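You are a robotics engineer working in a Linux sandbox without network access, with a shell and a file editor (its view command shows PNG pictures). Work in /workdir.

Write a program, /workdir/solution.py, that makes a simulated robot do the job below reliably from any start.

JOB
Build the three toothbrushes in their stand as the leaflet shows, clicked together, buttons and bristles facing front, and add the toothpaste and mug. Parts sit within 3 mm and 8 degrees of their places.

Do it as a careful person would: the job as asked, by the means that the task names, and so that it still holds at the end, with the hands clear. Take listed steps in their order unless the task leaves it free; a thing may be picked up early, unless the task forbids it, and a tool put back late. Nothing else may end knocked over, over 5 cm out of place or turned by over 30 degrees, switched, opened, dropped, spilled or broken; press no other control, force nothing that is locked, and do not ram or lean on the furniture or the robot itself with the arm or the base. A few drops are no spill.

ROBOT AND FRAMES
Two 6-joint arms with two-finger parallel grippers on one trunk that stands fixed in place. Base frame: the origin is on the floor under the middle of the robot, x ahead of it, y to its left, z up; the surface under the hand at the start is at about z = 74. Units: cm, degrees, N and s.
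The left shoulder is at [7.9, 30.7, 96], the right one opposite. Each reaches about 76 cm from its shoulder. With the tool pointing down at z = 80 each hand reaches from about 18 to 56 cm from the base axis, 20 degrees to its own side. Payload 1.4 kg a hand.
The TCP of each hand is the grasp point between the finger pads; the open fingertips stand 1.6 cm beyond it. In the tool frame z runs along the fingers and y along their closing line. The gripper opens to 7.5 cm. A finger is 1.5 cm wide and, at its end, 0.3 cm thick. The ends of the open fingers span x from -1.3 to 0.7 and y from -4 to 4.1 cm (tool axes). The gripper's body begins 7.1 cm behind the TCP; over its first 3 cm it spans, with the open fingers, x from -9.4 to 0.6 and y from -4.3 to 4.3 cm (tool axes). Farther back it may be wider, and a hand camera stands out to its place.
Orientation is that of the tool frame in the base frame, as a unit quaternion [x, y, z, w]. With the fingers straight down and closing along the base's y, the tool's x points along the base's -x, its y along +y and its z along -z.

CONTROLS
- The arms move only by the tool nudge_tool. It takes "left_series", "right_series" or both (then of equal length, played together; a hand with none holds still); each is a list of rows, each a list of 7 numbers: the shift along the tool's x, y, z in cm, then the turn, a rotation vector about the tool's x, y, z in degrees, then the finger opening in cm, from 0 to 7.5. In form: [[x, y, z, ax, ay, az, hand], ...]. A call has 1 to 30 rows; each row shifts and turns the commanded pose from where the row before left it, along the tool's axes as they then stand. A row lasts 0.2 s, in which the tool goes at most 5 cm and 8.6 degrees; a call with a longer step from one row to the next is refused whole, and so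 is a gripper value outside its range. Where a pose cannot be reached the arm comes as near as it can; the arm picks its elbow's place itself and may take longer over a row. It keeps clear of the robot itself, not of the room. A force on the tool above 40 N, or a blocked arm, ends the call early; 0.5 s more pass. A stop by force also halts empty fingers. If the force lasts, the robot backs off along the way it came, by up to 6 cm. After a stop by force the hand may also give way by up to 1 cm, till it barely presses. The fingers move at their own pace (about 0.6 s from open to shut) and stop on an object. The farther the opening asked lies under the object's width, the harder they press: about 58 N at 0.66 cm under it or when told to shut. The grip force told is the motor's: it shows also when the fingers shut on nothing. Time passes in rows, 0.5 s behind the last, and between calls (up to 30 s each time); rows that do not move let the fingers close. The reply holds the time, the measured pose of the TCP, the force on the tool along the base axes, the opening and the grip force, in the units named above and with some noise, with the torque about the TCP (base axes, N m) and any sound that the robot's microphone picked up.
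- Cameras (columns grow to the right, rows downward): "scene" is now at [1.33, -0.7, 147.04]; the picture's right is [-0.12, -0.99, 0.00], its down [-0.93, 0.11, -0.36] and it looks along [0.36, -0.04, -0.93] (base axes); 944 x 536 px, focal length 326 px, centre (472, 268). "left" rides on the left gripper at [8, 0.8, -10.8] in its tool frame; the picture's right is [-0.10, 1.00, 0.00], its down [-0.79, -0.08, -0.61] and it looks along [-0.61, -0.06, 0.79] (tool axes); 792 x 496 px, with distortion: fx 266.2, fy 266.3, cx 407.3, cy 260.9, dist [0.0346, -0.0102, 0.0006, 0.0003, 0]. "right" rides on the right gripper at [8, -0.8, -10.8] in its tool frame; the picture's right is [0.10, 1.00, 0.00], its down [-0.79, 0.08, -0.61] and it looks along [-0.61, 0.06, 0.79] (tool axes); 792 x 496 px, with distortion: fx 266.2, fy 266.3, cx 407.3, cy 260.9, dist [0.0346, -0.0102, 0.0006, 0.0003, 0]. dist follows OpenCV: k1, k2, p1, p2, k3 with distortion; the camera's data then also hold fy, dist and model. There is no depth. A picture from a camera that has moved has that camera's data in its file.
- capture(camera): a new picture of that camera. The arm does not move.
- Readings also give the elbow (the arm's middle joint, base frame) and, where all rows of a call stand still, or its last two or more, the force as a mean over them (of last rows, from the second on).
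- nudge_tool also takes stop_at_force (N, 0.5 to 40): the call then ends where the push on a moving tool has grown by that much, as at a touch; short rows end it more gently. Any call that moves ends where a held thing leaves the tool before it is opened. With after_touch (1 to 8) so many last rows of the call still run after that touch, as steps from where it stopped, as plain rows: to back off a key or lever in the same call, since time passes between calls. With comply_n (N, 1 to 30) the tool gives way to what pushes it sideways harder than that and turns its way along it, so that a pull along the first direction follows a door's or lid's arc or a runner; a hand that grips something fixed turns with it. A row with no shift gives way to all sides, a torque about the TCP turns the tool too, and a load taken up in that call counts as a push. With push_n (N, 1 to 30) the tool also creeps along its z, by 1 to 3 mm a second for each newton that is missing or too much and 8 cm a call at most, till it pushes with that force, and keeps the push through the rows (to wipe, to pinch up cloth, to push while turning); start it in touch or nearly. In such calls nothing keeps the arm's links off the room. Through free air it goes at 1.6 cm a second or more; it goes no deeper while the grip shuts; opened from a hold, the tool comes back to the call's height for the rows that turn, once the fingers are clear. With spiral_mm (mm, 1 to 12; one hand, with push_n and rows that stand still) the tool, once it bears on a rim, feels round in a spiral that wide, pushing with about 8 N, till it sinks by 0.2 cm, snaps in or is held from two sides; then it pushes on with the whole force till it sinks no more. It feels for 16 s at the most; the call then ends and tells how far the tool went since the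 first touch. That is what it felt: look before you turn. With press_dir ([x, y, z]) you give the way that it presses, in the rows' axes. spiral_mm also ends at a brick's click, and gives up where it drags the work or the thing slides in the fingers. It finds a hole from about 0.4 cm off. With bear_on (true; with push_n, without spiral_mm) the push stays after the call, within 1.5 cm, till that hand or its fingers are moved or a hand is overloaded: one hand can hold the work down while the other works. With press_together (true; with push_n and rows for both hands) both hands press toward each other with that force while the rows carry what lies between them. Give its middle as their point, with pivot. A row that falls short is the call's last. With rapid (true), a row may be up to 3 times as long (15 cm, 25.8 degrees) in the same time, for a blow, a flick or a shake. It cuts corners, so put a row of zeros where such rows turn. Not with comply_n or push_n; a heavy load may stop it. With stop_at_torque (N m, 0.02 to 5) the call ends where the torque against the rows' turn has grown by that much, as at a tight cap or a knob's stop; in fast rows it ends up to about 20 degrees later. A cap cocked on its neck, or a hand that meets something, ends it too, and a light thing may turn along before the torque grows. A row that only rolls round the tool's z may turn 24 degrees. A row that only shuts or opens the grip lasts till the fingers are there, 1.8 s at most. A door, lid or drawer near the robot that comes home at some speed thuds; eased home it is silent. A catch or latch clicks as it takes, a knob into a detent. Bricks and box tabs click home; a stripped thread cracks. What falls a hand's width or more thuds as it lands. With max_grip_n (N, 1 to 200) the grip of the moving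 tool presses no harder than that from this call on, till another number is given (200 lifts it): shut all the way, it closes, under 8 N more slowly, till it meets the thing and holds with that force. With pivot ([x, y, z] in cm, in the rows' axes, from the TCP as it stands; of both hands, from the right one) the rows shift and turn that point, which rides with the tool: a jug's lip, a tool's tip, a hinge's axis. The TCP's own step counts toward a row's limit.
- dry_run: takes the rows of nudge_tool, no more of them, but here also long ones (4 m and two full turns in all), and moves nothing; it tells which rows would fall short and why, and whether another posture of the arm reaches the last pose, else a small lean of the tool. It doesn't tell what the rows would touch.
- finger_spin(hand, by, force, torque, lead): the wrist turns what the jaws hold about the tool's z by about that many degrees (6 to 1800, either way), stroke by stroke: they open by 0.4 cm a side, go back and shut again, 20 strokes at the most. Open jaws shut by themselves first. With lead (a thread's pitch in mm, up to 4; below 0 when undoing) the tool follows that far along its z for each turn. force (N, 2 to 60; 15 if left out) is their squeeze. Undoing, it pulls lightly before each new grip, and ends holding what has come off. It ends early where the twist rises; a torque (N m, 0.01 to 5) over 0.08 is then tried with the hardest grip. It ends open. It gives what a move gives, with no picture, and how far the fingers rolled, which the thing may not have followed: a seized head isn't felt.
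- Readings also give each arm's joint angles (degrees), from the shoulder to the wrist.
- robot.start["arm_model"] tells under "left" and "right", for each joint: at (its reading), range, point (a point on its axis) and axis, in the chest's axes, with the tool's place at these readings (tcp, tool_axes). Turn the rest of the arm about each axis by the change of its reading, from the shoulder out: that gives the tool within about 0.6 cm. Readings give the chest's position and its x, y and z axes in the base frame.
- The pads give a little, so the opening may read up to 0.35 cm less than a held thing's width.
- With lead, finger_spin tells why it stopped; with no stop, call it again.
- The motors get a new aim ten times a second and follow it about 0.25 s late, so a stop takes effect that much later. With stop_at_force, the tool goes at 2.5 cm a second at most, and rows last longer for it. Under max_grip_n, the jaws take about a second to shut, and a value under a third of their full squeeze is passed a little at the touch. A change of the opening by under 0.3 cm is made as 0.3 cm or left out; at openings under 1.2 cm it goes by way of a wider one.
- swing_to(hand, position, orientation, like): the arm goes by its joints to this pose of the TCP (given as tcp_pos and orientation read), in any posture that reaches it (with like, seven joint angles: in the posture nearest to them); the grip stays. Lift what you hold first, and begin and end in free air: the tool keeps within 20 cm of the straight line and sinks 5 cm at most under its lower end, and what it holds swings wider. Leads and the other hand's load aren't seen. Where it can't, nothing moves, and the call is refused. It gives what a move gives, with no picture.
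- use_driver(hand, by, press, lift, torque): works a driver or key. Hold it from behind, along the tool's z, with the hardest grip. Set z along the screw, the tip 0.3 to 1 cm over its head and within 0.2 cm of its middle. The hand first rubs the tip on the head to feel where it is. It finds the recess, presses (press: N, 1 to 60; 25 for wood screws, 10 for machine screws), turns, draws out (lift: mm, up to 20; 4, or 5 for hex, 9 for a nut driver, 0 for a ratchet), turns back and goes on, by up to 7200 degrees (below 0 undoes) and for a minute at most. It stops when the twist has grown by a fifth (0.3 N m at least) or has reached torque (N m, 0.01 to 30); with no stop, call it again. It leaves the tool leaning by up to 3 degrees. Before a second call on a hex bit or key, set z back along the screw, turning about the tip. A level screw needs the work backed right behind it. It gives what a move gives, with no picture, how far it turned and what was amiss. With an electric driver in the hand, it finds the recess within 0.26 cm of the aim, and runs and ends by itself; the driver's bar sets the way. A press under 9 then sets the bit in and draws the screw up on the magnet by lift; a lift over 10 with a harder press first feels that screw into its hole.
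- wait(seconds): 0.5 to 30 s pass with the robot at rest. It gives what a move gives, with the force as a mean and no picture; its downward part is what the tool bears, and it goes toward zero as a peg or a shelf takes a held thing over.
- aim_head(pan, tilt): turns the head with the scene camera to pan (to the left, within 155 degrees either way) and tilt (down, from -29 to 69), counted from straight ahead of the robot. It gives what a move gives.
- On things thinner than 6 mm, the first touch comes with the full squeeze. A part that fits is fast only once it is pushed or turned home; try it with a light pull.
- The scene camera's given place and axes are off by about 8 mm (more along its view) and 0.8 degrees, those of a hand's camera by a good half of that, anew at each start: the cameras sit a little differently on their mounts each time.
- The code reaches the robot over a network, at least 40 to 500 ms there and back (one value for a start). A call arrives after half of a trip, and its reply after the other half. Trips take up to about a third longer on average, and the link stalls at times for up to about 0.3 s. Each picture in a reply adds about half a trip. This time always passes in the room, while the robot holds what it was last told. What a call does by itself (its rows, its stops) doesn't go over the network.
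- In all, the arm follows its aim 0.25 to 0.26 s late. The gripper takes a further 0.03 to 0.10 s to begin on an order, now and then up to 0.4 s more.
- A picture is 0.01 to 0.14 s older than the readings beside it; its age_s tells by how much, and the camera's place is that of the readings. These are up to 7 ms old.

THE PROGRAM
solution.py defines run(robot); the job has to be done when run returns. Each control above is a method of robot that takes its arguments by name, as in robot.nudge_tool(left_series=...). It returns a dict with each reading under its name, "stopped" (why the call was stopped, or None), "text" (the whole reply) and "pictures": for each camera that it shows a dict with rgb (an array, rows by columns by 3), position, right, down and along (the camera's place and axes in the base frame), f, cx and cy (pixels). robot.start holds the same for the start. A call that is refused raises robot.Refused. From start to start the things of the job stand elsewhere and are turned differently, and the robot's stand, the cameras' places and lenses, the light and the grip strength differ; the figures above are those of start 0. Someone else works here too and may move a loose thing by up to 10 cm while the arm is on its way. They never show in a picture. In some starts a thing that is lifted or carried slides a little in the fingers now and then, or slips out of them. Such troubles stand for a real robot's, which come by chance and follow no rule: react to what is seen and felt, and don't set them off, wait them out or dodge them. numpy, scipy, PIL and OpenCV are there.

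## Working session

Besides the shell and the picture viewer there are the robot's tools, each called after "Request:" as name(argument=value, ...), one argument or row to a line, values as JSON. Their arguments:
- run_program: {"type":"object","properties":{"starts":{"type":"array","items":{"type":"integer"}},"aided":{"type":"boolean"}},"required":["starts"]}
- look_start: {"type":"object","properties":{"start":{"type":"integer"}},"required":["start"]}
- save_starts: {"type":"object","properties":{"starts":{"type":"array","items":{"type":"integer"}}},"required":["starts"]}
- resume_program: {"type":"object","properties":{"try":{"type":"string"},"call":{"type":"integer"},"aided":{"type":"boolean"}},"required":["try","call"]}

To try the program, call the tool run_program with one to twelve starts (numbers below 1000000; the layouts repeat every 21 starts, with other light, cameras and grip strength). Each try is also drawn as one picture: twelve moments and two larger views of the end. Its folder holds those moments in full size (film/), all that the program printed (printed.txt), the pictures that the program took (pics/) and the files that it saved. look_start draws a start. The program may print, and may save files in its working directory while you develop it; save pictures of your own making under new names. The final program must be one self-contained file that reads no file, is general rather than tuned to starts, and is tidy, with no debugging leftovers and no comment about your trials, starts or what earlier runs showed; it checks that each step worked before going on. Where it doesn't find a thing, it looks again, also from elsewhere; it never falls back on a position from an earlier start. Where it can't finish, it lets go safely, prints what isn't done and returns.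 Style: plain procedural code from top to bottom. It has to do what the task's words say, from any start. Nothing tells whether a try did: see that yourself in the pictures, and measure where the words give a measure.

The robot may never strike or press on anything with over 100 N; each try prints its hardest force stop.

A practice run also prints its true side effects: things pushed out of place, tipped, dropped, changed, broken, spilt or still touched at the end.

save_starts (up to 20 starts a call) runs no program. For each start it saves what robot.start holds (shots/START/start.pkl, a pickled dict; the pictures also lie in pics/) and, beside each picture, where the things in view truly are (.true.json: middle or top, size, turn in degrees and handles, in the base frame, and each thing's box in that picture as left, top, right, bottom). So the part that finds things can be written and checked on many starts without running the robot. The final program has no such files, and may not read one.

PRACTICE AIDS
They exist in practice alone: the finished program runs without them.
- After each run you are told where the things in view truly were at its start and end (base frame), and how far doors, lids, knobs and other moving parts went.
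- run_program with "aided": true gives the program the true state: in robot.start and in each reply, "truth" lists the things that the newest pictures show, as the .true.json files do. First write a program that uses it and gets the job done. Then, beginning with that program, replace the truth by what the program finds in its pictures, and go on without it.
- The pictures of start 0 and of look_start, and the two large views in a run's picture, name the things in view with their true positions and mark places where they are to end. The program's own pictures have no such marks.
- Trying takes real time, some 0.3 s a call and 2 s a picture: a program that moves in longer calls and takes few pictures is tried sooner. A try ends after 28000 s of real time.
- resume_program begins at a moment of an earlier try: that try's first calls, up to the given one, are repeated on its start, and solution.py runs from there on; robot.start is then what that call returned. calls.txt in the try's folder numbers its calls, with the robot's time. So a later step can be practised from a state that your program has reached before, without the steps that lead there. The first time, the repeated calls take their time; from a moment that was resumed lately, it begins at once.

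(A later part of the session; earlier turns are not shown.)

```bash
cd /workdir/dev; cat src/00_head.py src/10_geometry.py src/20_shapes.py
```

```text
"""Builds three toothbrushes in their stand and adds the toothpaste and the mug.

Units are cm, degrees and N. Poses are 4 x 4 matrices; a thing's own frame has its origin in
the middle of its foot, z up along its axis and its front toward -y.
"""
import cv2
import numpy as np
from numpy.linalg import inv, norm
from scipy.optimize import least_squares
from scipy.spatial import ConvexHull
from scipy.spatial.transform import Rotation

TABLE, TRUNK_RADIUS, CHEST_ROOM = 74.0, 11.0, 17.0

# The arms.
SIDE = {"left": 1, "right": -1}
ARM_BASE = {"left": np.array([6.0, 30, 96]), "right": np.array([6.0, -30, 96])}
UPPER_ARM, FOREARM, WRIST_LINK = 26.4, np.array([24.5, 0, 6]), 7.4
WRIST_CENTRE = np.array([-4.4, 0, -16.63])
FINGERS_DOWN = np.diag([-1.0, 1, -1, 1])
JOINT_RANGE = np.array([[-110, -60, 22, -88, -88, -118], [110, 118, 155, 88, 88, 118]])
STIFFNESS = np.radians([75, 75, 75, 10, 10, 10])
FRICTION = np.array([0.15, 0.35, -0.3, 0.2, 0.2, 0.2])
MODEL_SPREAD = np.repeat([3.5, 3.5, 1.0, 1.0, 0.5, 0.5], 3)
PARKED = {"left": np.array([60.0, 0, 95, 80, 0, 0]), "right": np.array([-60.0, 0, 95, 80, 0, 0])}

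# Colours: direction from grey in the plane of log(red / green) and log(blue / green), how far
# the direction may stray, and the least distance from grey.
HUES = {"teal": (183, 17, 0.35), "blue": (155, 15, 0.22), "purple": (59, 28, 0.3),
        "green": (228, 24, 0.3), "yellow": (277, 10, 0.55), "orange": (300, 12, 0.78)}
WOOD_TINT = np.array([0.29, -0.31])
EDGE_BLUR = 0.3

# The stand and what goes into it.
BRUSH_HOLES = {"teal": (-13.5, 0.4), "purple": (-7.2, 0.4), "orange": (-0.9, 0.4)}
TUBE_HOLE, MUG_HOLE = (5.4, 0.4), (12.5, 0.0)
STAND_TOP, HOLE_FLOOR, BOARD_TOP = 2.8, 0.8, 0.77
PEG_ROWS = {"motor": 3.5, "head": -3.5}
TURN_PERIOD = {"motor": 360, "head": 360, "tube": 180}

# Each thing as a rounded box: half its length and width without the rounding, its height, the rounding.
SIZES = {"stand": (17, 4.25, 2.8, 0), "board": (9.35, 5.92, 0.8, 0), "block": (7.5, 2, 1.8, 0),
         "sleeve": (0, 0, 4.8, 1.2), "battery": (0, 0, 4.9, 0.7), "motor": (0, 0, 10.4, 1.25),
         "head": (0, 0.3, 7.5, 0.7), "mug": (0, 0, 8.5, 2.8), "tube": (0.7, 0, 12.6, 1.6),
         "leaflet": (21.5, 0.2, 30, 0)}
LEAFLET_LEAN = 24

# For each part: the height of the grip over its foot, its width there and the grip's force; then
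# the height of its foot over the table where it is clear of its seat, where it meets the seat's
# rim, where the hand lets go and where it is home.
HANDLING = ("grip", "width", "force", "hover", "rim", "release", "home")
PARTS = {"sleeve": (3.7, 2.4, 200, 3.6, 2.8, 1.2, 0.8),
         "battery": (4.1, 1.4, 200, 6.35, 5.56, 3.6, 1.2),
         "motor": (5.4, 2.45, 200, 6.7, 5.56, 4.8, 4.8),
         "head": (3.15, 1.05, 200, 16.0, 15.2, 13.25, 13.25),
         "mug": (7.0, 5.6, 15, 3.6, 2.8, 0.7, 0.8),
         "tube": (11.0, 1.3, 8, 3.6, 2.8, 0.7, 0.8)}
FEELS = np.array([[(0, 0), (0.17, 0), (-0.17, 0), (0, 0.14), (0, -0.14)],
                  [(0, 0), (0.33, 0), (-0.33, 0), (0.15, -0.15), (-0.15, 0.15)],
                  [(0, 0), (0.15, 0.15), (-0.15, -0.15), (0.5, 0), (-0.5, 0)]])
PUSHES = (25, 33, 42)
GOES_ON = {"battery": "sleeve", "motor": "sleeve", "head": "motor"}
STEPS = (["sleeve"], ["battery"], ["motor"], ["head"], ["mug", "tube"])
PITCHES = np.array([0, 10, 20, 30, 37, 44, 50, 54, 58, 62])
RELAY_COST = 5
# ---------------------------------------------------------------- poses

def spin(axis, degrees):
    """Turns about the x, y or z axis (0, 1, 2) as 4 x 4 matrices."""
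    angle = np.radians(degrees)
    i, j = (axis + 1) % 3, (axis + 2) % 3
    pose = np.zeros(np.shape(angle) + (4, 4)) + np.eye(4)
    pose[..., i, i] = pose[..., j, j] = np.cos(angle)
    pose[..., j, i] = np.sin(angle)
    pose[..., i, j] = -np.sin(angle)
    return pose


def shift(offset):
    offset = np.asarray(offset, float)
    pose = np.zeros(offset.shape[:-1] + (4, 4)) + np.eye(4)
    pose[..., :3, 3] = offset
    return pose


def motion(step):
    """The pose of a shift (cm) followed by a rotation vector (degrees)."""
    pose = shift(step[:3])
    pose[:3, :3] = cv2.Rodrigues(np.radians(np.asarray(step[3:], float)))[0]
    return pose


def step_between(start, end):
    """The shift and rotation vector, in the axes of start, that lead to end."""
    pose = inv(start) @ end
    return np.concatenate([pose[..., :3, 3], Rotation.from_matrix(pose[..., :3, :3]).as_rotvec(degrees=True)], -1)


def carry(pose, points):
    return np.asarray(points) @ np.swapaxes(pose[..., :3, :3], -1, -2) + pose[..., None, :3, 3]


def upright(place, yaw=0.0):
    return shift(place) @ spin(2, yaw)


def lifted(pose, height):
    return shift([0, 0, height]) @ pose


def yaw_of(pose):
    return np.degrees(np.arctan2(pose[1, 0], pose[0, 0]))


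def tilt_of(pose):
    return np.degrees(np.arccos(np.clip(pose[2, 2], -1, 1)))


def wrap(degrees, period=360):
    return (degrees + period / 2) % period - period / 2


def unit(vectors):
    return vectors / (norm(vectors, axis=-1, keepdims=True) + 1e-12)


def slopes(function, at, size=1e-3):
    """A function's value and its Jacobian."""
    value = function(at)
    return value, np.stack([function(at + size * e) - value for e in np.eye(len(at))], -1) / size


# ---------------------------------------------------------------- the arms' geometry

def links(hand, joints):
    """Poses of the elbow, the wrist's first joint, the wrist's centre and the tool."""
    q = np.moveaxis(np.asarray(joints, float), -1, 0)
    elbow = shift(ARM_BASE[hand]) @ spin(2, q[0]) @ shift([2, 0, 0]) @ spin(1, q[1]) @ shift([0, 0, UPPER_ARM])
    knuckle = elbow @ spin(1, q[2] - 90) @ shift(FOREARM)
    wrist = knuckle @ spin(1, q[3] - 90) @ shift([0, 0, -WRIST_LINK]) @ spin(0, q[4]) @ spin(2, q[5])
    return elbow, knuckle, wrist, wrist @ FINGERS_DOWN @ shift(-WRIST_CENTRE)


def solve_joints(hand, tool):
    """The joint angles of tool poses; the elbow is straight where the arm is too short."""
    wrist = carry(tool, [WRIST_CENTRE])[..., 0, :] - ARM_BASE[hand]
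    heading = np.degrees(np.arctan2(wrist[..., 1], wrist[..., 0]))
    local = spin(2, -heading) @ tool @ FINGERS_DOWN
    lean = np.arctan2(-local[..., 0, 2], local[..., 2, 2])
    sway = -np.degrees(np.arcsin(np.clip(local[..., 1, 2], -1, 1)))
    rolled = spin(0, -sway) @ spin(1, np.degrees(lean)) @ local
    out = np.hypot(wrist[..., 0], wrist[..., 1]) - 2 - WRIST_LINK * np.sin(lean)
    up = wrist[..., 2] + WRIST_LINK * np.cos(lean)
    fore = norm(FOREARM)
    cosine = (out ** 2 + up ** 2 - UPPER_ARM ** 2 - fore ** 2) / (2 * UPPER_ARM * fore)
    bend = np.arccos(np.clip(cosine, -1, 1))
    shoulder = np.degrees(np.arctan2(out, up) - np.arctan2(fore * np.sin(bend), UPPER_ARM + fore * np.cos(bend)))
    elbow = np.degrees(bend + np.arctan2(FOREARM[2], FOREARM[0]))
    return np.stack([heading, shoulder, elbow, 180 - np.degrees(lean) - shoulder - elbow, sway,
                     np.degrees(np.arctan2(rolled[..., 1, 0], rolled[..., 0, 0]))], -1)


def joint_room(joints):
    """Degrees left to the nearest joint limit."""
    return np.minimum(joints - JOINT_RANGE[0], JOINT_RANGE[1] - joints).min(-1)


def hand_pose(place, yaw, pitch):
    """The tool at a place, heading along yaw, its fingers raised by pitch from straight down."""
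    return shift(place) @ spin(2, yaw) @ spin(1, -np.asarray(pitch)) @ FINGERS_DOWN


def jacobian(hand, joints):
    """Shift (cm) and turn (degrees) of the tool along the base axes for a degree of each joint."""
    tool = links(hand, joints)[3]
    moved = links(hand, joints + 1e-3 * np.eye(6))[3]
    turns = Rotation.from_matrix(moved[:, :3, :3] @ tool[:3, :3].T).as_rotvec(degrees=True)
    return np.c_[moved[:, :3, 3] - tool[:3, 3], turns].T / 1e-3


def read_joints(hand, reply):
    """Joint angles from a reply, sharpened by the finer reading of the tool's pose."""
    told, side = reply[hand + "_joint angles"], SIDE[hand]
    joints = np.array([-side * told[0], told[1], told[3], told[4], side * (told[5] - 90), side * told[6]])
    tool = links(hand, joints)[3]
    turn = Rotation.from_quat(reply[hand + "_orientation"]) * Rotation.from_matrix(tool[:3, :3].T)
    miss = np.r_[reply[hand + "_tcp_pos"] - tool[:3, 3], turn.as_rotvec(degrees=True)]
    weights = np.repeat([6.0, 0.9], 3)
    rows = jacobian(hand, joints) * weights[:, None]
    return joints + np.linalg.solve(rows.T @ rows + np.eye(6), rows.T @ (miss * weights))
# ---------------------------------------------------------------- shapes, as sets of convex solids

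def solid(points, colour, traced=True):
    """The convex hull of points. The outline of a traced solid is looked for in pictures."""
    points = np.asarray(points, float)
    hull = ConvexHull(points)
    faces = hull.equations
    edges, sides = [], []
    for face, (corners, others) in enumerate(zip(hull.simplices, hull.neighbors)):
        for k, other in enumerate(others):
            if other > face and faces[face, :3] @ faces[other, :3] < 1 - 1e-9:
                edges.append(points[np.delete(corners, k)])
                sides.append(faces[[face, other]])
    middle = (points.min(0) + points.max(0)) / 2
    return dict(colour=colour, traced=traced, points=points[hull.vertices], planes=np.unique(faces.round(7), axis=0),
                edges=np.array(edges), sides=np.array(sides), middle=middle, size=norm(points - middle, axis=1).max())


def lathe(profile, centre=(0, 0)):
    """Rings of points around a vertical axis, one for each (height, radius)."""
    angles = np.linspace(0, 2 * np.pi, 40, endpoint=False)
    return np.concatenate([np.c_[centre[0] + radius * np.cos(angles), centre[1] + radius * np.sin(angles),
                                 np.full(40, height)] for height, radius in profile])


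def box(xs, ys, zs):
    return np.array([(x, y, z) for x in xs for y in ys for z in zs])


def hole(centre, radius, height):
    return solid(lathe([(height - 0.01, radius), (height + 0.01, radius)], centre), "shade")


def stand_shape():
    xs, ys = (-17, 17), (-4.25, 4.25)
    shape = [solid(box(xs, ys, (0, STAND_TOP - 0.02)), None, False),
             solid(box(xs, ys, (STAND_TOP - 0.02, STAND_TOP)), "white"),
             hole(TUBE_HOLE, 1.66, STAND_TOP), hole(MUG_HOLE, 2.86, STAND_TOP)]
    for colour, (x, y) in BRUSH_HOLES.items():
        shape.append(hole((x, y), 1.26, STAND_TOP))
        shape.append(solid(box((x - 1.4, x + 1.4), (-4.27, -2.19), (STAND_TOP - 0.01, STAND_TOP + 0.02)), colour))
        shape.append(solid(box((x - 1.4, x + 1.4), (-4.27, -4.2), (0.5, STAND_TOP)), colour, False))
    return shape


def part_shape(kind, colour):
    if kind == "sleeve":
        return [solid(lathe([(0, 1.03), (0.17, 1.195), (4, 1.195)]), colour),
                solid(lathe([(4, 0.97), (4.76, 0.97)]), "white"), hole((0, 0), 0.745, 4.76)]
    if kind == "battery":
        return [solid(lathe([(0, 0.645), (0.05, 0.695), (3.85, 0.695)]), colour),
                solid(lathe([(3.85, 0.695), (4.86, 0.695)]), "white")]
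    if kind == "motor":
        return [solid(lathe([(0, 1.24), (1.3, 1.25), (5.55, 1.215), (8.41, 0.875)]), colour),
                solid(lathe([(8.41, 0.245), (10.28, 0.245), (10.4, 0.14)]), "steel"),
                solid(box((-0.39, 0.39), (-1.32, -1.1), (3.32, 4.98)), "white")]
    if kind == "head":
        disc = carry(shift([0, 0, 6.8]) @ spin(0, 90), lathe([(-0.32, 0.68), (0.21, 0.68), (1.09, 0.605)]))
        return [solid(lathe([(0, 0.688), (2.1, 0.615), (4.4, 0.385)]), colour),
                solid(lathe([(4.4, 0.385), (6.25, 0.335)]), colour), solid(disc, "white")]
    if kind == "tube":
        sections = ((2.58, 1.52, 1.52), (6.15, 1.81, 1.35), (8.65, 2.09, 0.85), (11.15, 2.37, 0.34), (12.65, 2.4, 0.06))
        rings = [lathe([(height, 1)]) * [x, y, 1] for height, x, y in sections]
        return [*(solid(np.r_[low, high], colour) for low, high in zip(rings, rings[1:])),
                solid(lathe([(0, 1.43), (0.17, 1.6), (2.5, 1.6), (2.58, 1.53)]), "white")]
    if kind == "mug":
        return [solid(lathe([(0, 2.55), (0.25, 2.8), (8.49, 2.8)]), colour)]
    x, y, height, _ = SIZES[kind]
    return [solid(box((-x, x), (-y, y), (0, height)), colour)]


def hand_shape(opening):
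    """The fingers and the gripper's body in the tool frame."""
    shape = [solid(box((-9.4, 0.6), (-4.8, 4.8), (-12, -7.1)), "black", False)]
    joint = [(0.53, 0, -0.6), (0.53, 0.56, -0.6), (-2.5, 0, -0.6), (-2.5, 0.36, -0.6)]
    tip = np.r_[box((0.35, -0.79), (0, 0.31), (1.6,)), joint]
    root = np.r_[joint, [(0.7, 2.4, -4), (0.7, 2.7, -7.1), (0.7, 0.2, -7.1), (-9.4, 0.2, -7.1), (-9.4, 1.5, -7.1)]]
    for side in (1, -1):
        shape.append(solid((tip + [0, opening / 2, 0]) * [1, side, 1], "black"))
        shape.append(solid((root + [0, opening / 2, 0]) * [1, side, 1], "black", False))
    return shape


def shadow_shape(opening):
    """The gap between the fingers, where a held part is too dark to make out."""
    return [solid(np.concatenate([piece["points"] for piece in hand_shape(opening)[1:]]), None, False)]
```

```bash
cd /workdir/dev; cat src/30_vision.py
```

```text
# ---------------------------------------------------------------- pictures

def camera_pose(picture):
    pose = shift(picture["position"])
    left, _, right = np.linalg.svd(np.array([picture["right"], picture["down"], picture["along"]]).T)
    pose[:3, :3] = left @ right
    return pose


def make_view(picture, pose):
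    return dict(rgb=picture["rgb"].astype(np.float32), pose=pose,
                focal=np.array([picture["f"], picture.get("fy", picture["f"])]),
                centre=np.array([picture["cx"], picture["cy"]]) - 0.5, lens=picture.get("dist", np.zeros(5)))


def project(view, points):
    local = (points - view["pose"][:3, 3]) @ view["pose"][:3, :3]
    flat = local[..., :2] / np.maximum(local[..., 2:], 1e-3)
    square = np.minimum((flat ** 2).sum(-1, keepdims=True), 3.6)
    k1, k2, p1, p2, _ = view["lens"]
    skew = 2 * flat[..., :1] * flat[..., 1:] * [p1, p2] + (square + 2 * flat ** 2) * [p2, p1]
    return view["centre"] + view["focal"] * (flat * (1 + k1 * square + k2 * square ** 2) + skew)


def point_at(view, pixel, height):
    """Where the ray through a pixel meets a level plane."""
    flat = np.zeros(2)
    for _ in range(8):
        flat += (pixel - project(view, carry(view["pose"], [[*flat, 1]]))[0]) / view["focal"]
    ray = view["pose"][:3, :3] @ [*flat, 1]
    return view["pose"][:3, 3] + ray * (height - view["pose"][2, 3]) / min(ray[2], -1e-6)


def in_picture(view, pixels, border=5):
    return ((pixels > border) & (pixels < np.array(view["rgb"].shape[1::-1]) - border)).all(-1)


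def sample(image, pixels):
    return cv2.remap(image, pixels.astype(np.float32), None, cv2.INTER_LINEAR, borderMode=cv2.BORDER_REPLICATE)


def table_grid(xs, ys, pitch, height=TABLE):
    x, y = np.meshgrid(np.arange(*xs, pitch), np.arange(*ys, pitch))
    return np.stack([x, y, np.full(x.shape, height)], -1)


def wood_colour(view):
    """The colour of the table, which tells how this camera and this light tint things."""
    pixels = project(view, table_grid((26, 86), (-55, 55), 1.0))
    colours = sample(view["rgb"], pixels)[in_picture(view, pixels)] + 4
    red, blue = np.log(colours[:, [0, 2]] / colours[:, [1]]).T
    return np.median(colours[(red > 0.2) & (red < 0.55) & (blue < -0.2) & (blue > -0.7)], axis=0)


def ramp(value, low, high):
    return np.clip((value - low) / (high - low), 0, 1)


def likeness(rgb, colour, wood):
    """From 0 to 1, how well picture values fit a named colour."""
    level = np.log((rgb + 4) / wood)
    red = level[..., 0] - level[..., 1] + WOOD_TINT[0]
    blue = level[..., 2] - level[..., 1] + WOOD_TINT[1]
    strength, light = np.hypot(red, blue), level[..., 1]
    if colour in HUES:
        hue, stray, least = HUES[colour]
        off = abs(wrap(np.degrees(np.arctan2(blue, red)) - hue))
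        least = least * (1 - 0.55 * ramp(rgb.max(-1), 215, 255))
        return ramp(off, stray * 1.3, stray * 0.7) * ramp(strength, least * 0.8, least * 1.25) * ramp(light, -1.6, -1.1)
    plain = ramp(strength, 0.36, 0.2)
    if colour == "white":
        return plain * ramp(light, -0.3, 0.7)
    if colour == "grey":
        return ramp(np.hypot(red + 0.06, blue - 0.06), 0.22, 0.1) * ramp(light, -0.8, -0.4) * ramp(light, 0.9, 0.6)
    if colour == "steel":
        return plain * ramp(light, 0.8, 0.3)
    if colour == "black":
        return ramp(strength, 0.4, 0.22) * ramp(light, 0.5, -0.1)
    if colour == "wood":
        return ramp(np.hypot(red - WOOD_TINT[0], (blue - WOOD_TINT[1]) / 2), 0.17, 0.11)
    return ramp(light, 1.15, -0.35) * 1.5


# ---------------------------------------------------------------- fitting shapes to pictures

def hidden(eye, points, blockers):
    """Which points lie behind or in one of the blockers, a list of (pose, shape)."""
    covered = np.zeros(len(points), bool)
    for pose, shape in blockers:
        start = carry(inv(pose), [eye])[0]
        rays = carry(inv(pose), points) - start
        lengths = norm(rays, axis=1)
        rays = rays / lengths[:, None]
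        for piece in shape:
            near = np.flatnonzero(~covered & (norm(np.cross(rays, piece["middle"] - start), axis=1) < piece["size"]))
            if len(near):
                rate = rays[near] @ piece["planes"][:, :3].T + 1e-12
                depth = -(piece["planes"] @ [*start, 1]) / rate
                enter, leave = np.where(rate < 0, depth, 0).max(1), np.where(rate > 0, depth, np.inf).min(1)
                covered[near] = (enter < leave - 1e-4) & (enter < lengths[near] - 0.06)
    return covered


def outline(view, shape, pose, blockers=(), spacing=2.5):
    """Points on the visible outlines of a shape, in its own frame, with their outward directions.

    Their weights let the short ends of a part count beside its long sides.
    """
    eye = carry(inv(pose), [view["pose"][:3, 3]])[0]
    points, outward, colours = [], [], []
    for piece in shape:
        facing = piece["sides"] @ [*eye, 1] > 0
        edges = piece["edges"][facing[:, 0] != facing[:, 1]]
        if not piece["traced"] or not len(edges):
            continue
        ends = unit(edges - eye)
        marks = np.r_[0, np.cumsum(norm(ends[:, 1] - ends[:, 0], axis=1))]
        count = int(np.clip(marks[-1] * view["focal"][0] / spacing, 8, 140))
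        number_of, share = np.divmod(np.interp((np.arange(count) + 0.5) * marks[-1] / count, marks,
                                               np.arange(len(marks))), 1)
        start, end = edges[number_of.astype(int)].transpose(1, 0, 2)
        across = unit(np.cross(start - eye, end - eye))
        points.append(start + share[:, None] * (end - start))
        outward.append(across * np.sign(across @ (eye - piece["middle"]))[:, None])
        colours += [piece["colour"]] * count
    points, outward = np.concatenate(points), np.concatenate(outward)
    placed = carry(pose, points)
    pixels = project(view, placed)
    normals = unit(project(view, carry(pose, points + 0.01 * outward)) - pixels)
    seen = in_picture(view, pixels) & ~hidden(view["pose"][:3, 3], placed, [(pose, shape)])
    margin = 2 * outward * norm(points - eye, axis=1, keepdims=True) / view["focal"][0]
    for side in (1, -1):
        seen[seen] = ~hidden(view["pose"][:3, 3], carry(pose, (points + side * margin)[seen]), blockers)
    colours, beyond = np.array(colours), eye + 3 * (points + margin - eye)
    for colour in set(colours):
        chosen = seen & (colours == colour)
        alike = [piece for piece in shape if piece["colour"] == colour]
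        seen[chosen] = ~hidden(eye, beyond[chosen], [(np.eye(4), alike)])
    weights = (np.maximum(normals[seen] @ normals[seen].T, 0) ** 6).sum(1) ** -0.6
    return dict(points=points[seen], pixels=pixels[seen], normals=normals[seen], colours=colours[seen],
                weights=weights / weights.sum())


def sweep(view, line, reach, stride=1, gap=1.5):
    """The shift in pixels that best lays an outline on the picture, and how well it then fits."""
    steps = np.arange(-reach, reach + 1, stride)
    corner = np.floor(line["pixels"].min(0) - reach - gap - 2).astype(int)
    width, height = np.ceil(line["pixels"].max(0) + reach + gap + 3).astype(int) - corner
    patch = sample(view["rgb"], np.stack(np.meshgrid(np.arange(width), np.arange(height)), -1) + corner)
    charts = {colour: likeness(patch, colour, view["wood"]) for colour in set(line["colours"])}
    total = np.zeros((len(steps), len(steps)))
    for pixel, normal, colour, weight in zip(line["pixels"] - corner, line["normals"], line["colours"], line["weights"]):
        inner, outer = (charts[colour][y - reach:y + reach + 1:stride, x - reach:x + reach + 1:stride]
                        for x, y in np.round([pixel - gap * normal, pixel + gap * normal]).astype(int))
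        total += weight * np.maximum(inner - outer, -0.15)
    row, column = np.unravel_index(total.argmax(), total.shape)
    return steps[[column, row]], total.max()


def find_edges(view, line, reach):
    """For each outline point, how far out along its normal its colour ends, and how clearly."""
    steps = np.arange(-reach - 3, reach + 3.01, 0.5)
    grid = line["pixels"][:, None] + steps[:, None] * line["normals"][:, None]
    along = line["normals"][:, None, ::-1] * [0.7, -0.7]
    rgb = sum(sample(view["rgb"], grid + k * along) for k in (-1, 0, 1)) / 3
    member = np.zeros(rgb.shape[:2])
    for colour in set(line["colours"]):
        chosen = line["colours"] == colour
        member[chosen] = likeness(rgb[chosen], colour, view["wood"])
    level = np.log(rgb + 12)
    sharp = ramp(norm(level[:, 4:-8] - level[:, 8:-4], axis=-1), 0.05, 0.3)
    fall = sharp * (0.3 + 0.7 * np.maximum(member[:, 3:-9] - member[:, 9:-3], -0.1))
    best = (fall * np.exp(-0.5 * (steps[6:-6] / (reach + 1)) ** 2)).argmax(1)
    rows = np.arange(len(best))[:, None]
    window = ((rgb[rows, best[:, None] + np.arange(13)] + 4) / 255) ** 2.2
    contrast = window[:, :3].mean(1) - window[:, -3:].mean(1)
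    slope = np.einsum("nsc,nc->ns", window[:, :-2] - window[:, 2:], contrast)
    slope = np.maximum(slope - 0.25 * slope.max(1, keepdims=True), 0) + 1e-12
    offsets = steps[6 + best] + slope @ np.arange(-2.5, 2.6, 0.5) / slope.sum(1)
    return offsets, fall[rows[:, 0], best]


def fit(view, shape, pose, spread, search=0.0, blockers=(), frame=None):
    """Moves a shape until its outline lies on the picture's edges.

    spread gives how far it may shift and turn along the axes of frame (its own, if None);
    search is how far off (cm) it may be at first. Returns the pose, the share of the outline
    that was found, the number of points found and how firmly they fix the pose.
    """
    frame = pose if frame is None else frame
    rider, step, prior = inv(frame) @ pose, np.zeros(7), np.r_[spread, EDGE_BLUR] ** -2
    scale = view["focal"][0] / norm(carry(pose, [shape[0]["middle"]])[0] - view["pose"][:3, 3])
    wide = int(np.clip(search * scale, 0, 70))
    reaches = [reach for reach in (14, 9, 6) if reach < 0.2 * wide * shape[0]["size"] ** 0.4] + [4, 3, 2, 1.5]
    for reach in ([0] if wide > 2 else []) + reaches:
        line = outline(view, shape, frame @ motion(step[:6]) @ rider, blockers)
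        if len(line["points"]) < 8:
            return dict(pose=pose, share=0.0, count=0)
        if reach:
            offsets, clear = find_edges(view, line, reach)
        else:
            offsets = line["normals"] @ sweep(view, line, wide, 1 + wide // 25, 1.5 + wide / 25)[0]
            clear = np.ones(len(offsets))
        edges = line["pixels"] + offsets[:, None] * line["normals"]
        trust = ramp(clear, 0.1, 0.35) * line["weights"] * min(len(offsets), 25) / 0.3 ** 2
        for _ in range(4):
            misses, rows = slopes(lambda s: s[6] + ((project(view, carry(frame @ motion(s[:6]) @ rider, line["points"]))
                                                     - edges) * line["normals"]).sum(1), step)
            weights = trust / (1 + (misses / (reach / 3 if reach else 99)) ** 2)
            firm = rows.T @ (rows * weights[:, None])
            step = step - np.linalg.solve(firm + np.diag(prior), rows.T @ (weights * misses) + prior * step)
    found = (abs(misses) < 0.9) & (clear > 0.15)
    firm = firm[:6, :6] - np.outer(firm[6, :6], firm[6, :6]) / (firm[6, 6] + prior[6])
    return dict(pose=frame @ motion(step[:6]) @ rider, share=line["weights"] @ found, count=found.sum(), firm=firm,
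                line=line, found=found, blur=step[6])


def narrowed(spread, seen):
    """What is left of a spread after a fit."""
    return np.sqrt(np.diag(inv(seen["firm"] + np.diag(spread ** -2))))
```

```bash
cd /workdir/dev; cat src/40_arm.py src/50_scene.py
```

```text
# ---------------------------------------------------------------- driving an arm

def new_arm(robot, hand):
    """An arm's state. Its model holds the errors of its six joints, its base and its tool."""
    joints = read_joints(hand, robot.start)
    mount = inv(links(hand, joints)[3]) @ camera_pose(robot.start["pictures"][hand])
    return dict(robot=robot, hand=hand, joints=joints, aim=joints, lag=np.zeros(6), opening=7.5, width=7.5,
                adrift=False, load=None, told_mount=mount, mount=mount, wood=None, sights=[], model=np.zeros(18),
                doubt=np.diag(MODEL_SPREAD ** 2))


def base_error(arm, model):
    return shift(ARM_BASE[arm["hand"]]) @ motion(model[6:12]) @ shift(-ARM_BASE[arm["hand"]])


def tool_at(arm, joints=None, model=None):
    """Where the tool truly is at these joint readings."""
    joints, model = arm["joints"] if joints is None else joints, arm["model"] if model is None else model
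    return base_error(arm, model) @ links(arm["hand"], joints + model[:6])[3] @ motion(model[12:])


def joints_for(arm, tool):
    """The joint readings at which the tool truly has this pose."""
    model = arm["model"]
    return solve_joints(arm["hand"], inv(base_error(arm, model)) @ tool @ inv(motion(model[12:]))) - model[:6]


def play(arm, aims, opening=None, **options):
    """Commands a row for each set of joint angles and takes in the readings that follow."""
    hand = arm["hand"]
    arm["opening"] = arm["opening"] if opening is None else float(opening)
    poses = links(hand, [arm["aim"], *aims])[3]
    rows = [[*step_between(start, end).tolist(), arm["opening"]] for start, end in zip(poses, poses[1:])]
    text = ""
    for first in range(0, len(rows), 30):
        reply = arm["robot"].nudge_tool(**{hand + "_series": rows[first:first + 30]}, **options)
        text += reply["text"]
        if reply["stopped"]:
            break
    joints = read_joints(hand, reply)
    arm.update(joints=joints, aim=joints if reply["stopped"] else aims[-1], width=reply[hand + "_grip_width"])
    arm["adrift"] |= bool(reply["stopped"]) or "out of reach" in text
    return dict(reply, text=text)


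def anchor(arm):
    """Commands the pose that the arm has: after a stop or a pose out of reach, the command is no longer known."""
    hand, side, q = arm["hand"], SIDE[arm["hand"]], arm["joints"]
    tool = links(hand, q)[3]
    try:
        reply = arm["robot"].swing_to(hand=hand, position=tool[:3, 3].tolist(),
                                      orientation=Rotation.from_matrix(tool[:3, :3]).as_quat().tolist(),
                                      like=np.r_[-side * q[0], q[1], 0, q[2:4], 90 + side * q[4], side * q[5]].tolist())
    except arm["robot"].Refused:
        return
    arm.update(aim=q, joints=read_joints(hand, reply), lag=np.zeros(6), adrift=bool(reply["stopped"]))


def fill_in(hand, corners, stride):
    """Joint angles along straight lines through the corners, starting and stopping gently."""
    fine = np.concatenate([np.linspace(start, end, 20, endpoint=False) for start, end in zip(corners, corners[1:])]
                          + [[corners[-1]]])
    poses = links(hand, fine)[3]
    turns = Rotation.from_matrix(np.swapaxes(poses[:-1, :3, :3], 1, 2) @ poses[1:, :3, :3]).magnitude()
    lengths = np.maximum(norm(np.diff(poses[:, :3, 3], axis=0), axis=1), np.degrees(turns) / 1.7)
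    marks = np.r_[0, np.cumsum(lengths + 1e-9)]
    count = int(marks[-1] / stride) + 4
    paces = np.minimum(np.minimum(np.arange(count) + 0.7, np.arange(count)[::-1] + 0.5), 2.5)
    stops = marks[-1] * np.cumsum(paces) / paces.sum()
    return np.stack([np.interp(stops, marks, column) for column in fine.T], -1)


def glide(arm, corners, stride=4.0, opening=None, settle=False):
    """Moves through joint readings.

    Settling shakes the joints' friction out at the end, and so shows how far they lag behind the command.
    """
    aims = fill_in(arm["hand"], np.array([arm["aim"], *(np.array(corners) + arm["lag"])]), stride)
    far = abs(corners[-1] - arm["joints"]).max() > 12
    if settle:
        aims = np.r_[aims, aims[-1] + tremor(np.linspace(3, 0, 9))]
    reply = play(arm, aims, opening)
    if settle and not reply["stopped"]:
        arm["lag"] = arm["lag"] + (1 if far else 0.5) * (arm["aim"] - arm["joints"] - arm["lag"])
    return reply


def tremor(sizes):
    """Joint steps to and fro, in multiples of the joints' friction."""
    return np.outer(sizes * (-1) ** np.arange(len(sizes)), FRICTION)


def set_fingers(arm, opening, force=200):
    return play(arm, [arm["aim"]] * 3, opening, max_grip_n=force)


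def slide(arm, tools, stride=2.0, settle=True):
    """Moves the tool along straight lines through some poses."""
    poses = [start @ motion(share * step_between(start, end))
             for start, end in zip([tool_at(arm), *tools], tools) for share in (0, 0.25, 0.5, 0.75, 1)]
    return glide(arm, joints_for(arm, np.array(poses)), stride, None, settle)


def give(arm, force):
    """The joint angles by which the command has to lead for the tool to press down with a force."""
    return -force * jacobian(arm["hand"], arm["joints"] + arm["model"][:6])[2] * np.degrees(0.01) / STIFFNESS


def sink(arm, tool, force=0.0):
    """Lowers the tool to a pose near by and then presses down lightly, trembling so that nothing sticks."""
    drop = tool_at(arm)[2, 3] - tool[2, 3]
    heights = np.r_[np.linspace(drop, 0, 4 + int(abs(drop) / 0.3)), np.zeros(9)]
    forces = force * ramp(np.arange(len(heights))[::-1], 9, 6)
    aims = joints_for(arm, shift(np.outer(heights, [0, 0, 1])) @ tool) + arm["lag"] + np.outer(forces, give(arm, 1))
    sizes = np.r_[np.full(len(heights) - 9, 1.5), 2, 3, 3.5, 3.5, 3.5, 3.5, 2.5, 1.3, 0]
    return play(arm, aims + tremor(sizes))
# ---------------------------------------------------------------- finding things

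def new_thing(kind, colour, pose=None):
    shape = stand_shape() if kind == "stand" else part_shape(kind, colour)
    return dict(zip(HANDLING, PARTS.get(kind, ())), kind=kind, colour=colour, shape=shape, pose=pose,
                placed=False, pegged=kind in PEG_ROWS, tries=0, misses=[],
                yaw_doubt=0.7 if kind in PEG_ROWS else 10)


def others(world, *left_out):
    """The things whose place is known, but for some."""
    return [thing for thing in world["things"]
            if thing["pose"] is not None and not any(thing is other for other in left_out)]


def as_blockers(things):
    return [(thing["pose"], thing["shape"]) for thing in things if thing["kind"] != "board"]


def gap_to(thing, points):
    """How far points are from a thing; below 0 inside it."""
    x, y, height, radius = SIZES[thing["kind"]]
    local = (points - thing["pose"][:3, 3]) @ thing["pose"][:3, :3]
    beside = np.hypot(np.maximum(abs(local[..., 0]) - x, 0), np.maximum(abs(local[..., 1]) - y, 0)) - radius
    beyond = abs(local[..., 2] - height / 2) - height / 2
    return np.hypot(np.maximum(beside, 0), np.maximum(beyond, 0)) + np.minimum(np.maximum(beside, beyond), 0)


def match_patches(view, patches, height, yaws, known):
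    """The pose on the table at which a pattern of (colour, x range, y range, weight) fits best."""
    grid = table_grid((10, 105), (-80, 80), 0.5, height)
    rgb = sample(view["rgb"], project(view, grid))
    for thing in known:
        rgb[gap_to(thing, grid) < 1.5] = view["wood"]
    charts = {colour: likeness(rgb, colour, view["wood"]).astype(np.float32) for colour, *_ in patches}
    best = (-1, None)
    for yaw in yaws:
        x, y, _ = np.moveaxis(carry(spin(2, -yaw), table_grid((-28, 28.1), (-28, 28.1), 0.5)), -1, 0)
        kernels = dict.fromkeys(charts, 0)
        for colour, xs, ys, weight in patches:
            inside = (x > xs[0]) & (x < xs[1]) & (y > ys[0]) & (y < ys[1])
            kernels[colour] = kernels[colour] + weight * inside / inside.sum()
        score = sum(cv2.filter2D(charts[colour], -1, kernels[colour], borderType=cv2.BORDER_CONSTANT)
                    for colour in charts)
        if score.max() > best[0]:
            best = (score.max(), upright([*grid.reshape(-1, 3)[score.argmax(), :2], TABLE], yaw))
    return best


def find_slab(view, thing, known=()):
    """Finds the stand, the peg board or the cell block by its colour and the wood around it."""
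    x, y, height, _ = SIZES[thing["kind"]]
    patches = [(thing["colour"], (-x, x), (-y, y), 0.6), ("wood", (-x, x), (y + 1, y + 3), 0.1),
               ("wood", (-x, x), (-y - 3, -y - 1), 0.1), ("wood", (x + 1, x + 3), (-y, y), 0.1),
               ("wood", (-x - 3, -x - 1), (-y, y), 0.1)]
    score, pose = match_patches(view, patches, TABLE + height, range(0, 180, 4), known)
    fits = [fit(view, thing["shape"], pose @ spin(2, turn), [1.5, 1.5, 0.02, 0.02, 0.02, 3], 1.5) for turn in (0, 180)]
    best = max(fits, key=lambda result: result["share"])
    return best["pose"] if score > 0.55 else None


def find_leaflet(view, known):
    patches = [("white", (-20, 20), (0, 9), 0.5), ("wood", (-20, 20), (-2.5, 0), 0.3),
               ("wood", (-25, -22), (-1, 3), 0.1), ("wood", (22, 25), (-1, 3), 0.1)]
    score, pose = match_patches(view, patches, TABLE, range(-130, -49, 2), known)
    return pose @ spin(0, -LEAFLET_LEAN) if score > 0.6 else None


def find_table(view):
    """The corners (x, y) of the table's top."""
    grid = table_grid((10, 115), (-100, 100), 0.5)
    pixels = project(view, grid)
    wood = (likeness(sample(view["rgb"], pixels), "wood", view["wood"]) > 0.5) & in_picture(view, pixels)
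    wood = cv2.morphologyEx(wood.astype(np.uint8), cv2.MORPH_OPEN, np.ones((7, 7)))
    labels = cv2.connectedComponents(wood)[1]
    middle = labels[(abs(grid[..., 1]) < 45) & (labels > 0)]
    return np.percentile(grid[labels == np.bincount(middle).argmax()][:, :2], [0.5, 99.5], axis=0)


def on_table(world, places, margin):
    """Whether places lie that far inside the table's edge and not behind the leaflet."""
    places = np.asarray(places)
    inside = ((places[..., :2] > world["table"][0] + margin) & (places[..., :2] < world["table"][1] - margin)).all(-1)
    if world["leaflet"]["pose"] is not None:
        foot = world["leaflet"]["pose"] @ spin(0, LEAFLET_LEAN)
        local = (places - foot[:3, 3]) @ foot[:3, :3]
        inside &= (abs(local[..., 0]) > 21 + margin + 0.25 * local[..., 1]) | (local[..., 1] < -margin)
    return inside


def colour_along(view, pose, heights, colour):
    """How well a colour is seen along a pose's axis."""
    pixels = project(view, carry(pose, np.outer(np.linspace(*heights, 8), [0, 0, 1])))
    return likeness(sample(view["rgb"], pixels[None]), colour, view["wood"]).mean()


def find_pegged(world, view):
    """Finds which motor unit and which brush head stands on which peg of the board."""
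    board = world["board"]["pose"]
    parts = [thing for thing in world["things"] if thing["pegged"]]
    options = []
    for turn in (0, 180):
        poses, total = [], 0
        for thing in parts:
            pegs = [board @ spin(2, turn) @ shift([x, PEG_ROWS[thing["kind"]], BOARD_TOP]) for x in (-6.5, 0, 6.5)]
            heights = (5, 8) if thing["kind"] == "motor" else (0.5, 3)
            scores = [colour_along(view, peg, heights, thing["colour"]) for peg in pegs]
            poses.append(pegs[np.argmax(scores)] if max(scores) > 0.15 else None)
            total += max(scores)
        options.append((total, poses))
    for thing, pose in zip(parts, max(options, key=lambda option: option[0])[1]):
        thing["pose"] = pose


def lying(thing, place, heading):
    """The pose of a thing that lies on its side, its middle over a place and its top toward heading."""
    _, _, length, radius = SIZES[thing["kind"]]
    return upright([*place[:2], place[2] + radius], heading) @ spin(1, 90) @ shift([0, 0, -length / 2])


def patches_of(world, view, thing):
    """The middles of the patches of a thing's colour that no known thing accounts for."""
    mask = (likeness(view["rgb"], thing["colour"], view["wood"]) > 0.4).astype(np.uint8)
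    for other in others(world, thing):
        for piece in other["shape"]:
            corners = carry(other["pose"], piece["points"])
            if piece["colour"] == thing["colour"] and (carry(inv(view["pose"]), corners)[:, 2] > 1).all():
                hull = cv2.convexHull(project(view, corners).round().astype(np.int32))
                cv2.fillConvexPoly(mask, hull, 0)
                cv2.polylines(mask, [hull], True, 0, 5)
    _, _, stats, middles = cv2.connectedComponentsWithStats(mask)
    order = [number for number in np.argsort(-stats[:, 4]) if number and stats[number, 4] >= 8]
    return [middles[number] for number in order if on_table(world, point_at(view, middles[number], TABLE + 5), -2)][:6]


def find_loose(world, view, thing, blockers=()):
    """Looks for a part all over a picture, upright or on its side. Returns its pose or None."""
    blockers = [*blockers, *as_blockers(others(world, thing))]
    _, _, length, radius = SIZES[thing["kind"]]
    middle = np.mean([piece["middle"][2] for piece in thing["shape"] if piece["colour"] == thing["colour"]])
    guesses = []
    for pixel in patches_of(world, view, thing):
        place = point_at(view, pixel, TABLE + middle) - [0, 0, middle]
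        poses = [upright(place, yaw) for yaw in range(0, 360, 30 if thing["kind"] in TURN_PERIOD else 360)]
        place = point_at(view, pixel, TABLE + radius) - [0, 0, radius]
        poses += [lying(thing, place, heading) @ shift([0, 0, length / 2 - middle]) for heading in range(0, 360, 20)]
        for pose in poses:
            line = outline(view, thing["shape"], pose, blockers, 1.5)
            if len(line["points"]) >= 8 and on_table(world, pose[:3, 3], -1.5):
                reach = int(1.5 * view["focal"][0] / norm(place - view["pose"][:3, 3])) + 1
                score = sweep(view, line, reach, 1 + reach // 8, 1 + reach / 12)[1]
                guesses.append((score * min(1, len(line["points"]) / 25) ** 0.5 + 0.08 * (tilt_of(pose) < 1), pose))
    if not guesses:
        return None
    score, pose = max(guesses, key=lambda guess: guess[0])
    if score < 0.3:
        return None
    level = shift(carry(pose, [[0, 0, middle]])[0])
    return fit(view, thing["shape"], pose, [1.5, 1.5, 0.02, 0.02, 0.02, 10], 1.5, blockers, level)["pose"]


def scene_view(world):
    picture = world["robot"].capture(camera="scene")["pictures"]["scene"]
    view = make_view(picture, world["scene_error"] @ camera_pose(picture))
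    view["wood"] = wood_colour(view)
    return view


def first_survey(world, view):
    """Finds the table and everything on it."""
    stand = world["stand"]
    stand["pose"] = find_slab(view, stand)
    if stand["pose"] is None:
        return
    seen = fit(view, stand["shape"], stand["pose"], [1, 1, 1, 0.5, 0.5, 1], 0.5)["pose"]
    stand["pose"] = upright([*seen[:2, 3], TABLE], yaw_of(seen))
    world["scene_error"] = stand["pose"] @ inv(seen)
    view["pose"] = world["scene_error"] @ view["pose"]
    world["table"] = find_table(view)
    world["leaflet"]["pose"] = find_leaflet(view, [stand])
    for name in ("board", "block"):
        world[name]["pose"] = find_slab(view, world[name], [stand])
    if world["board"]["pose"] is not None:
        find_pegged(world, view)
    for thing in world["parts"][::-1]:
        if thing["pose"] is None:
            thing["pose"] = find_loose(world, view, thing)


def new_world(robot):
    parts = [new_thing(kind, "green" if kind == "battery" else colour) | dict(hole=colour)
             for kind in ("sleeve", "battery", "motor", "head") for colour in BRUSH_HOLES]
    parts += [new_thing("mug", "yellow"), new_thing("tube", "blue")]
    fixed = dict(stand=new_thing("stand", "white"), board=new_thing("board", "grey"),
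                 block=new_thing("block", "grey"), leaflet=new_thing("leaflet", "white"))
    return dict(fixed, robot=robot, parts=parts, things=[*fixed.values(), *parts], scene_error=np.eye(4))
```

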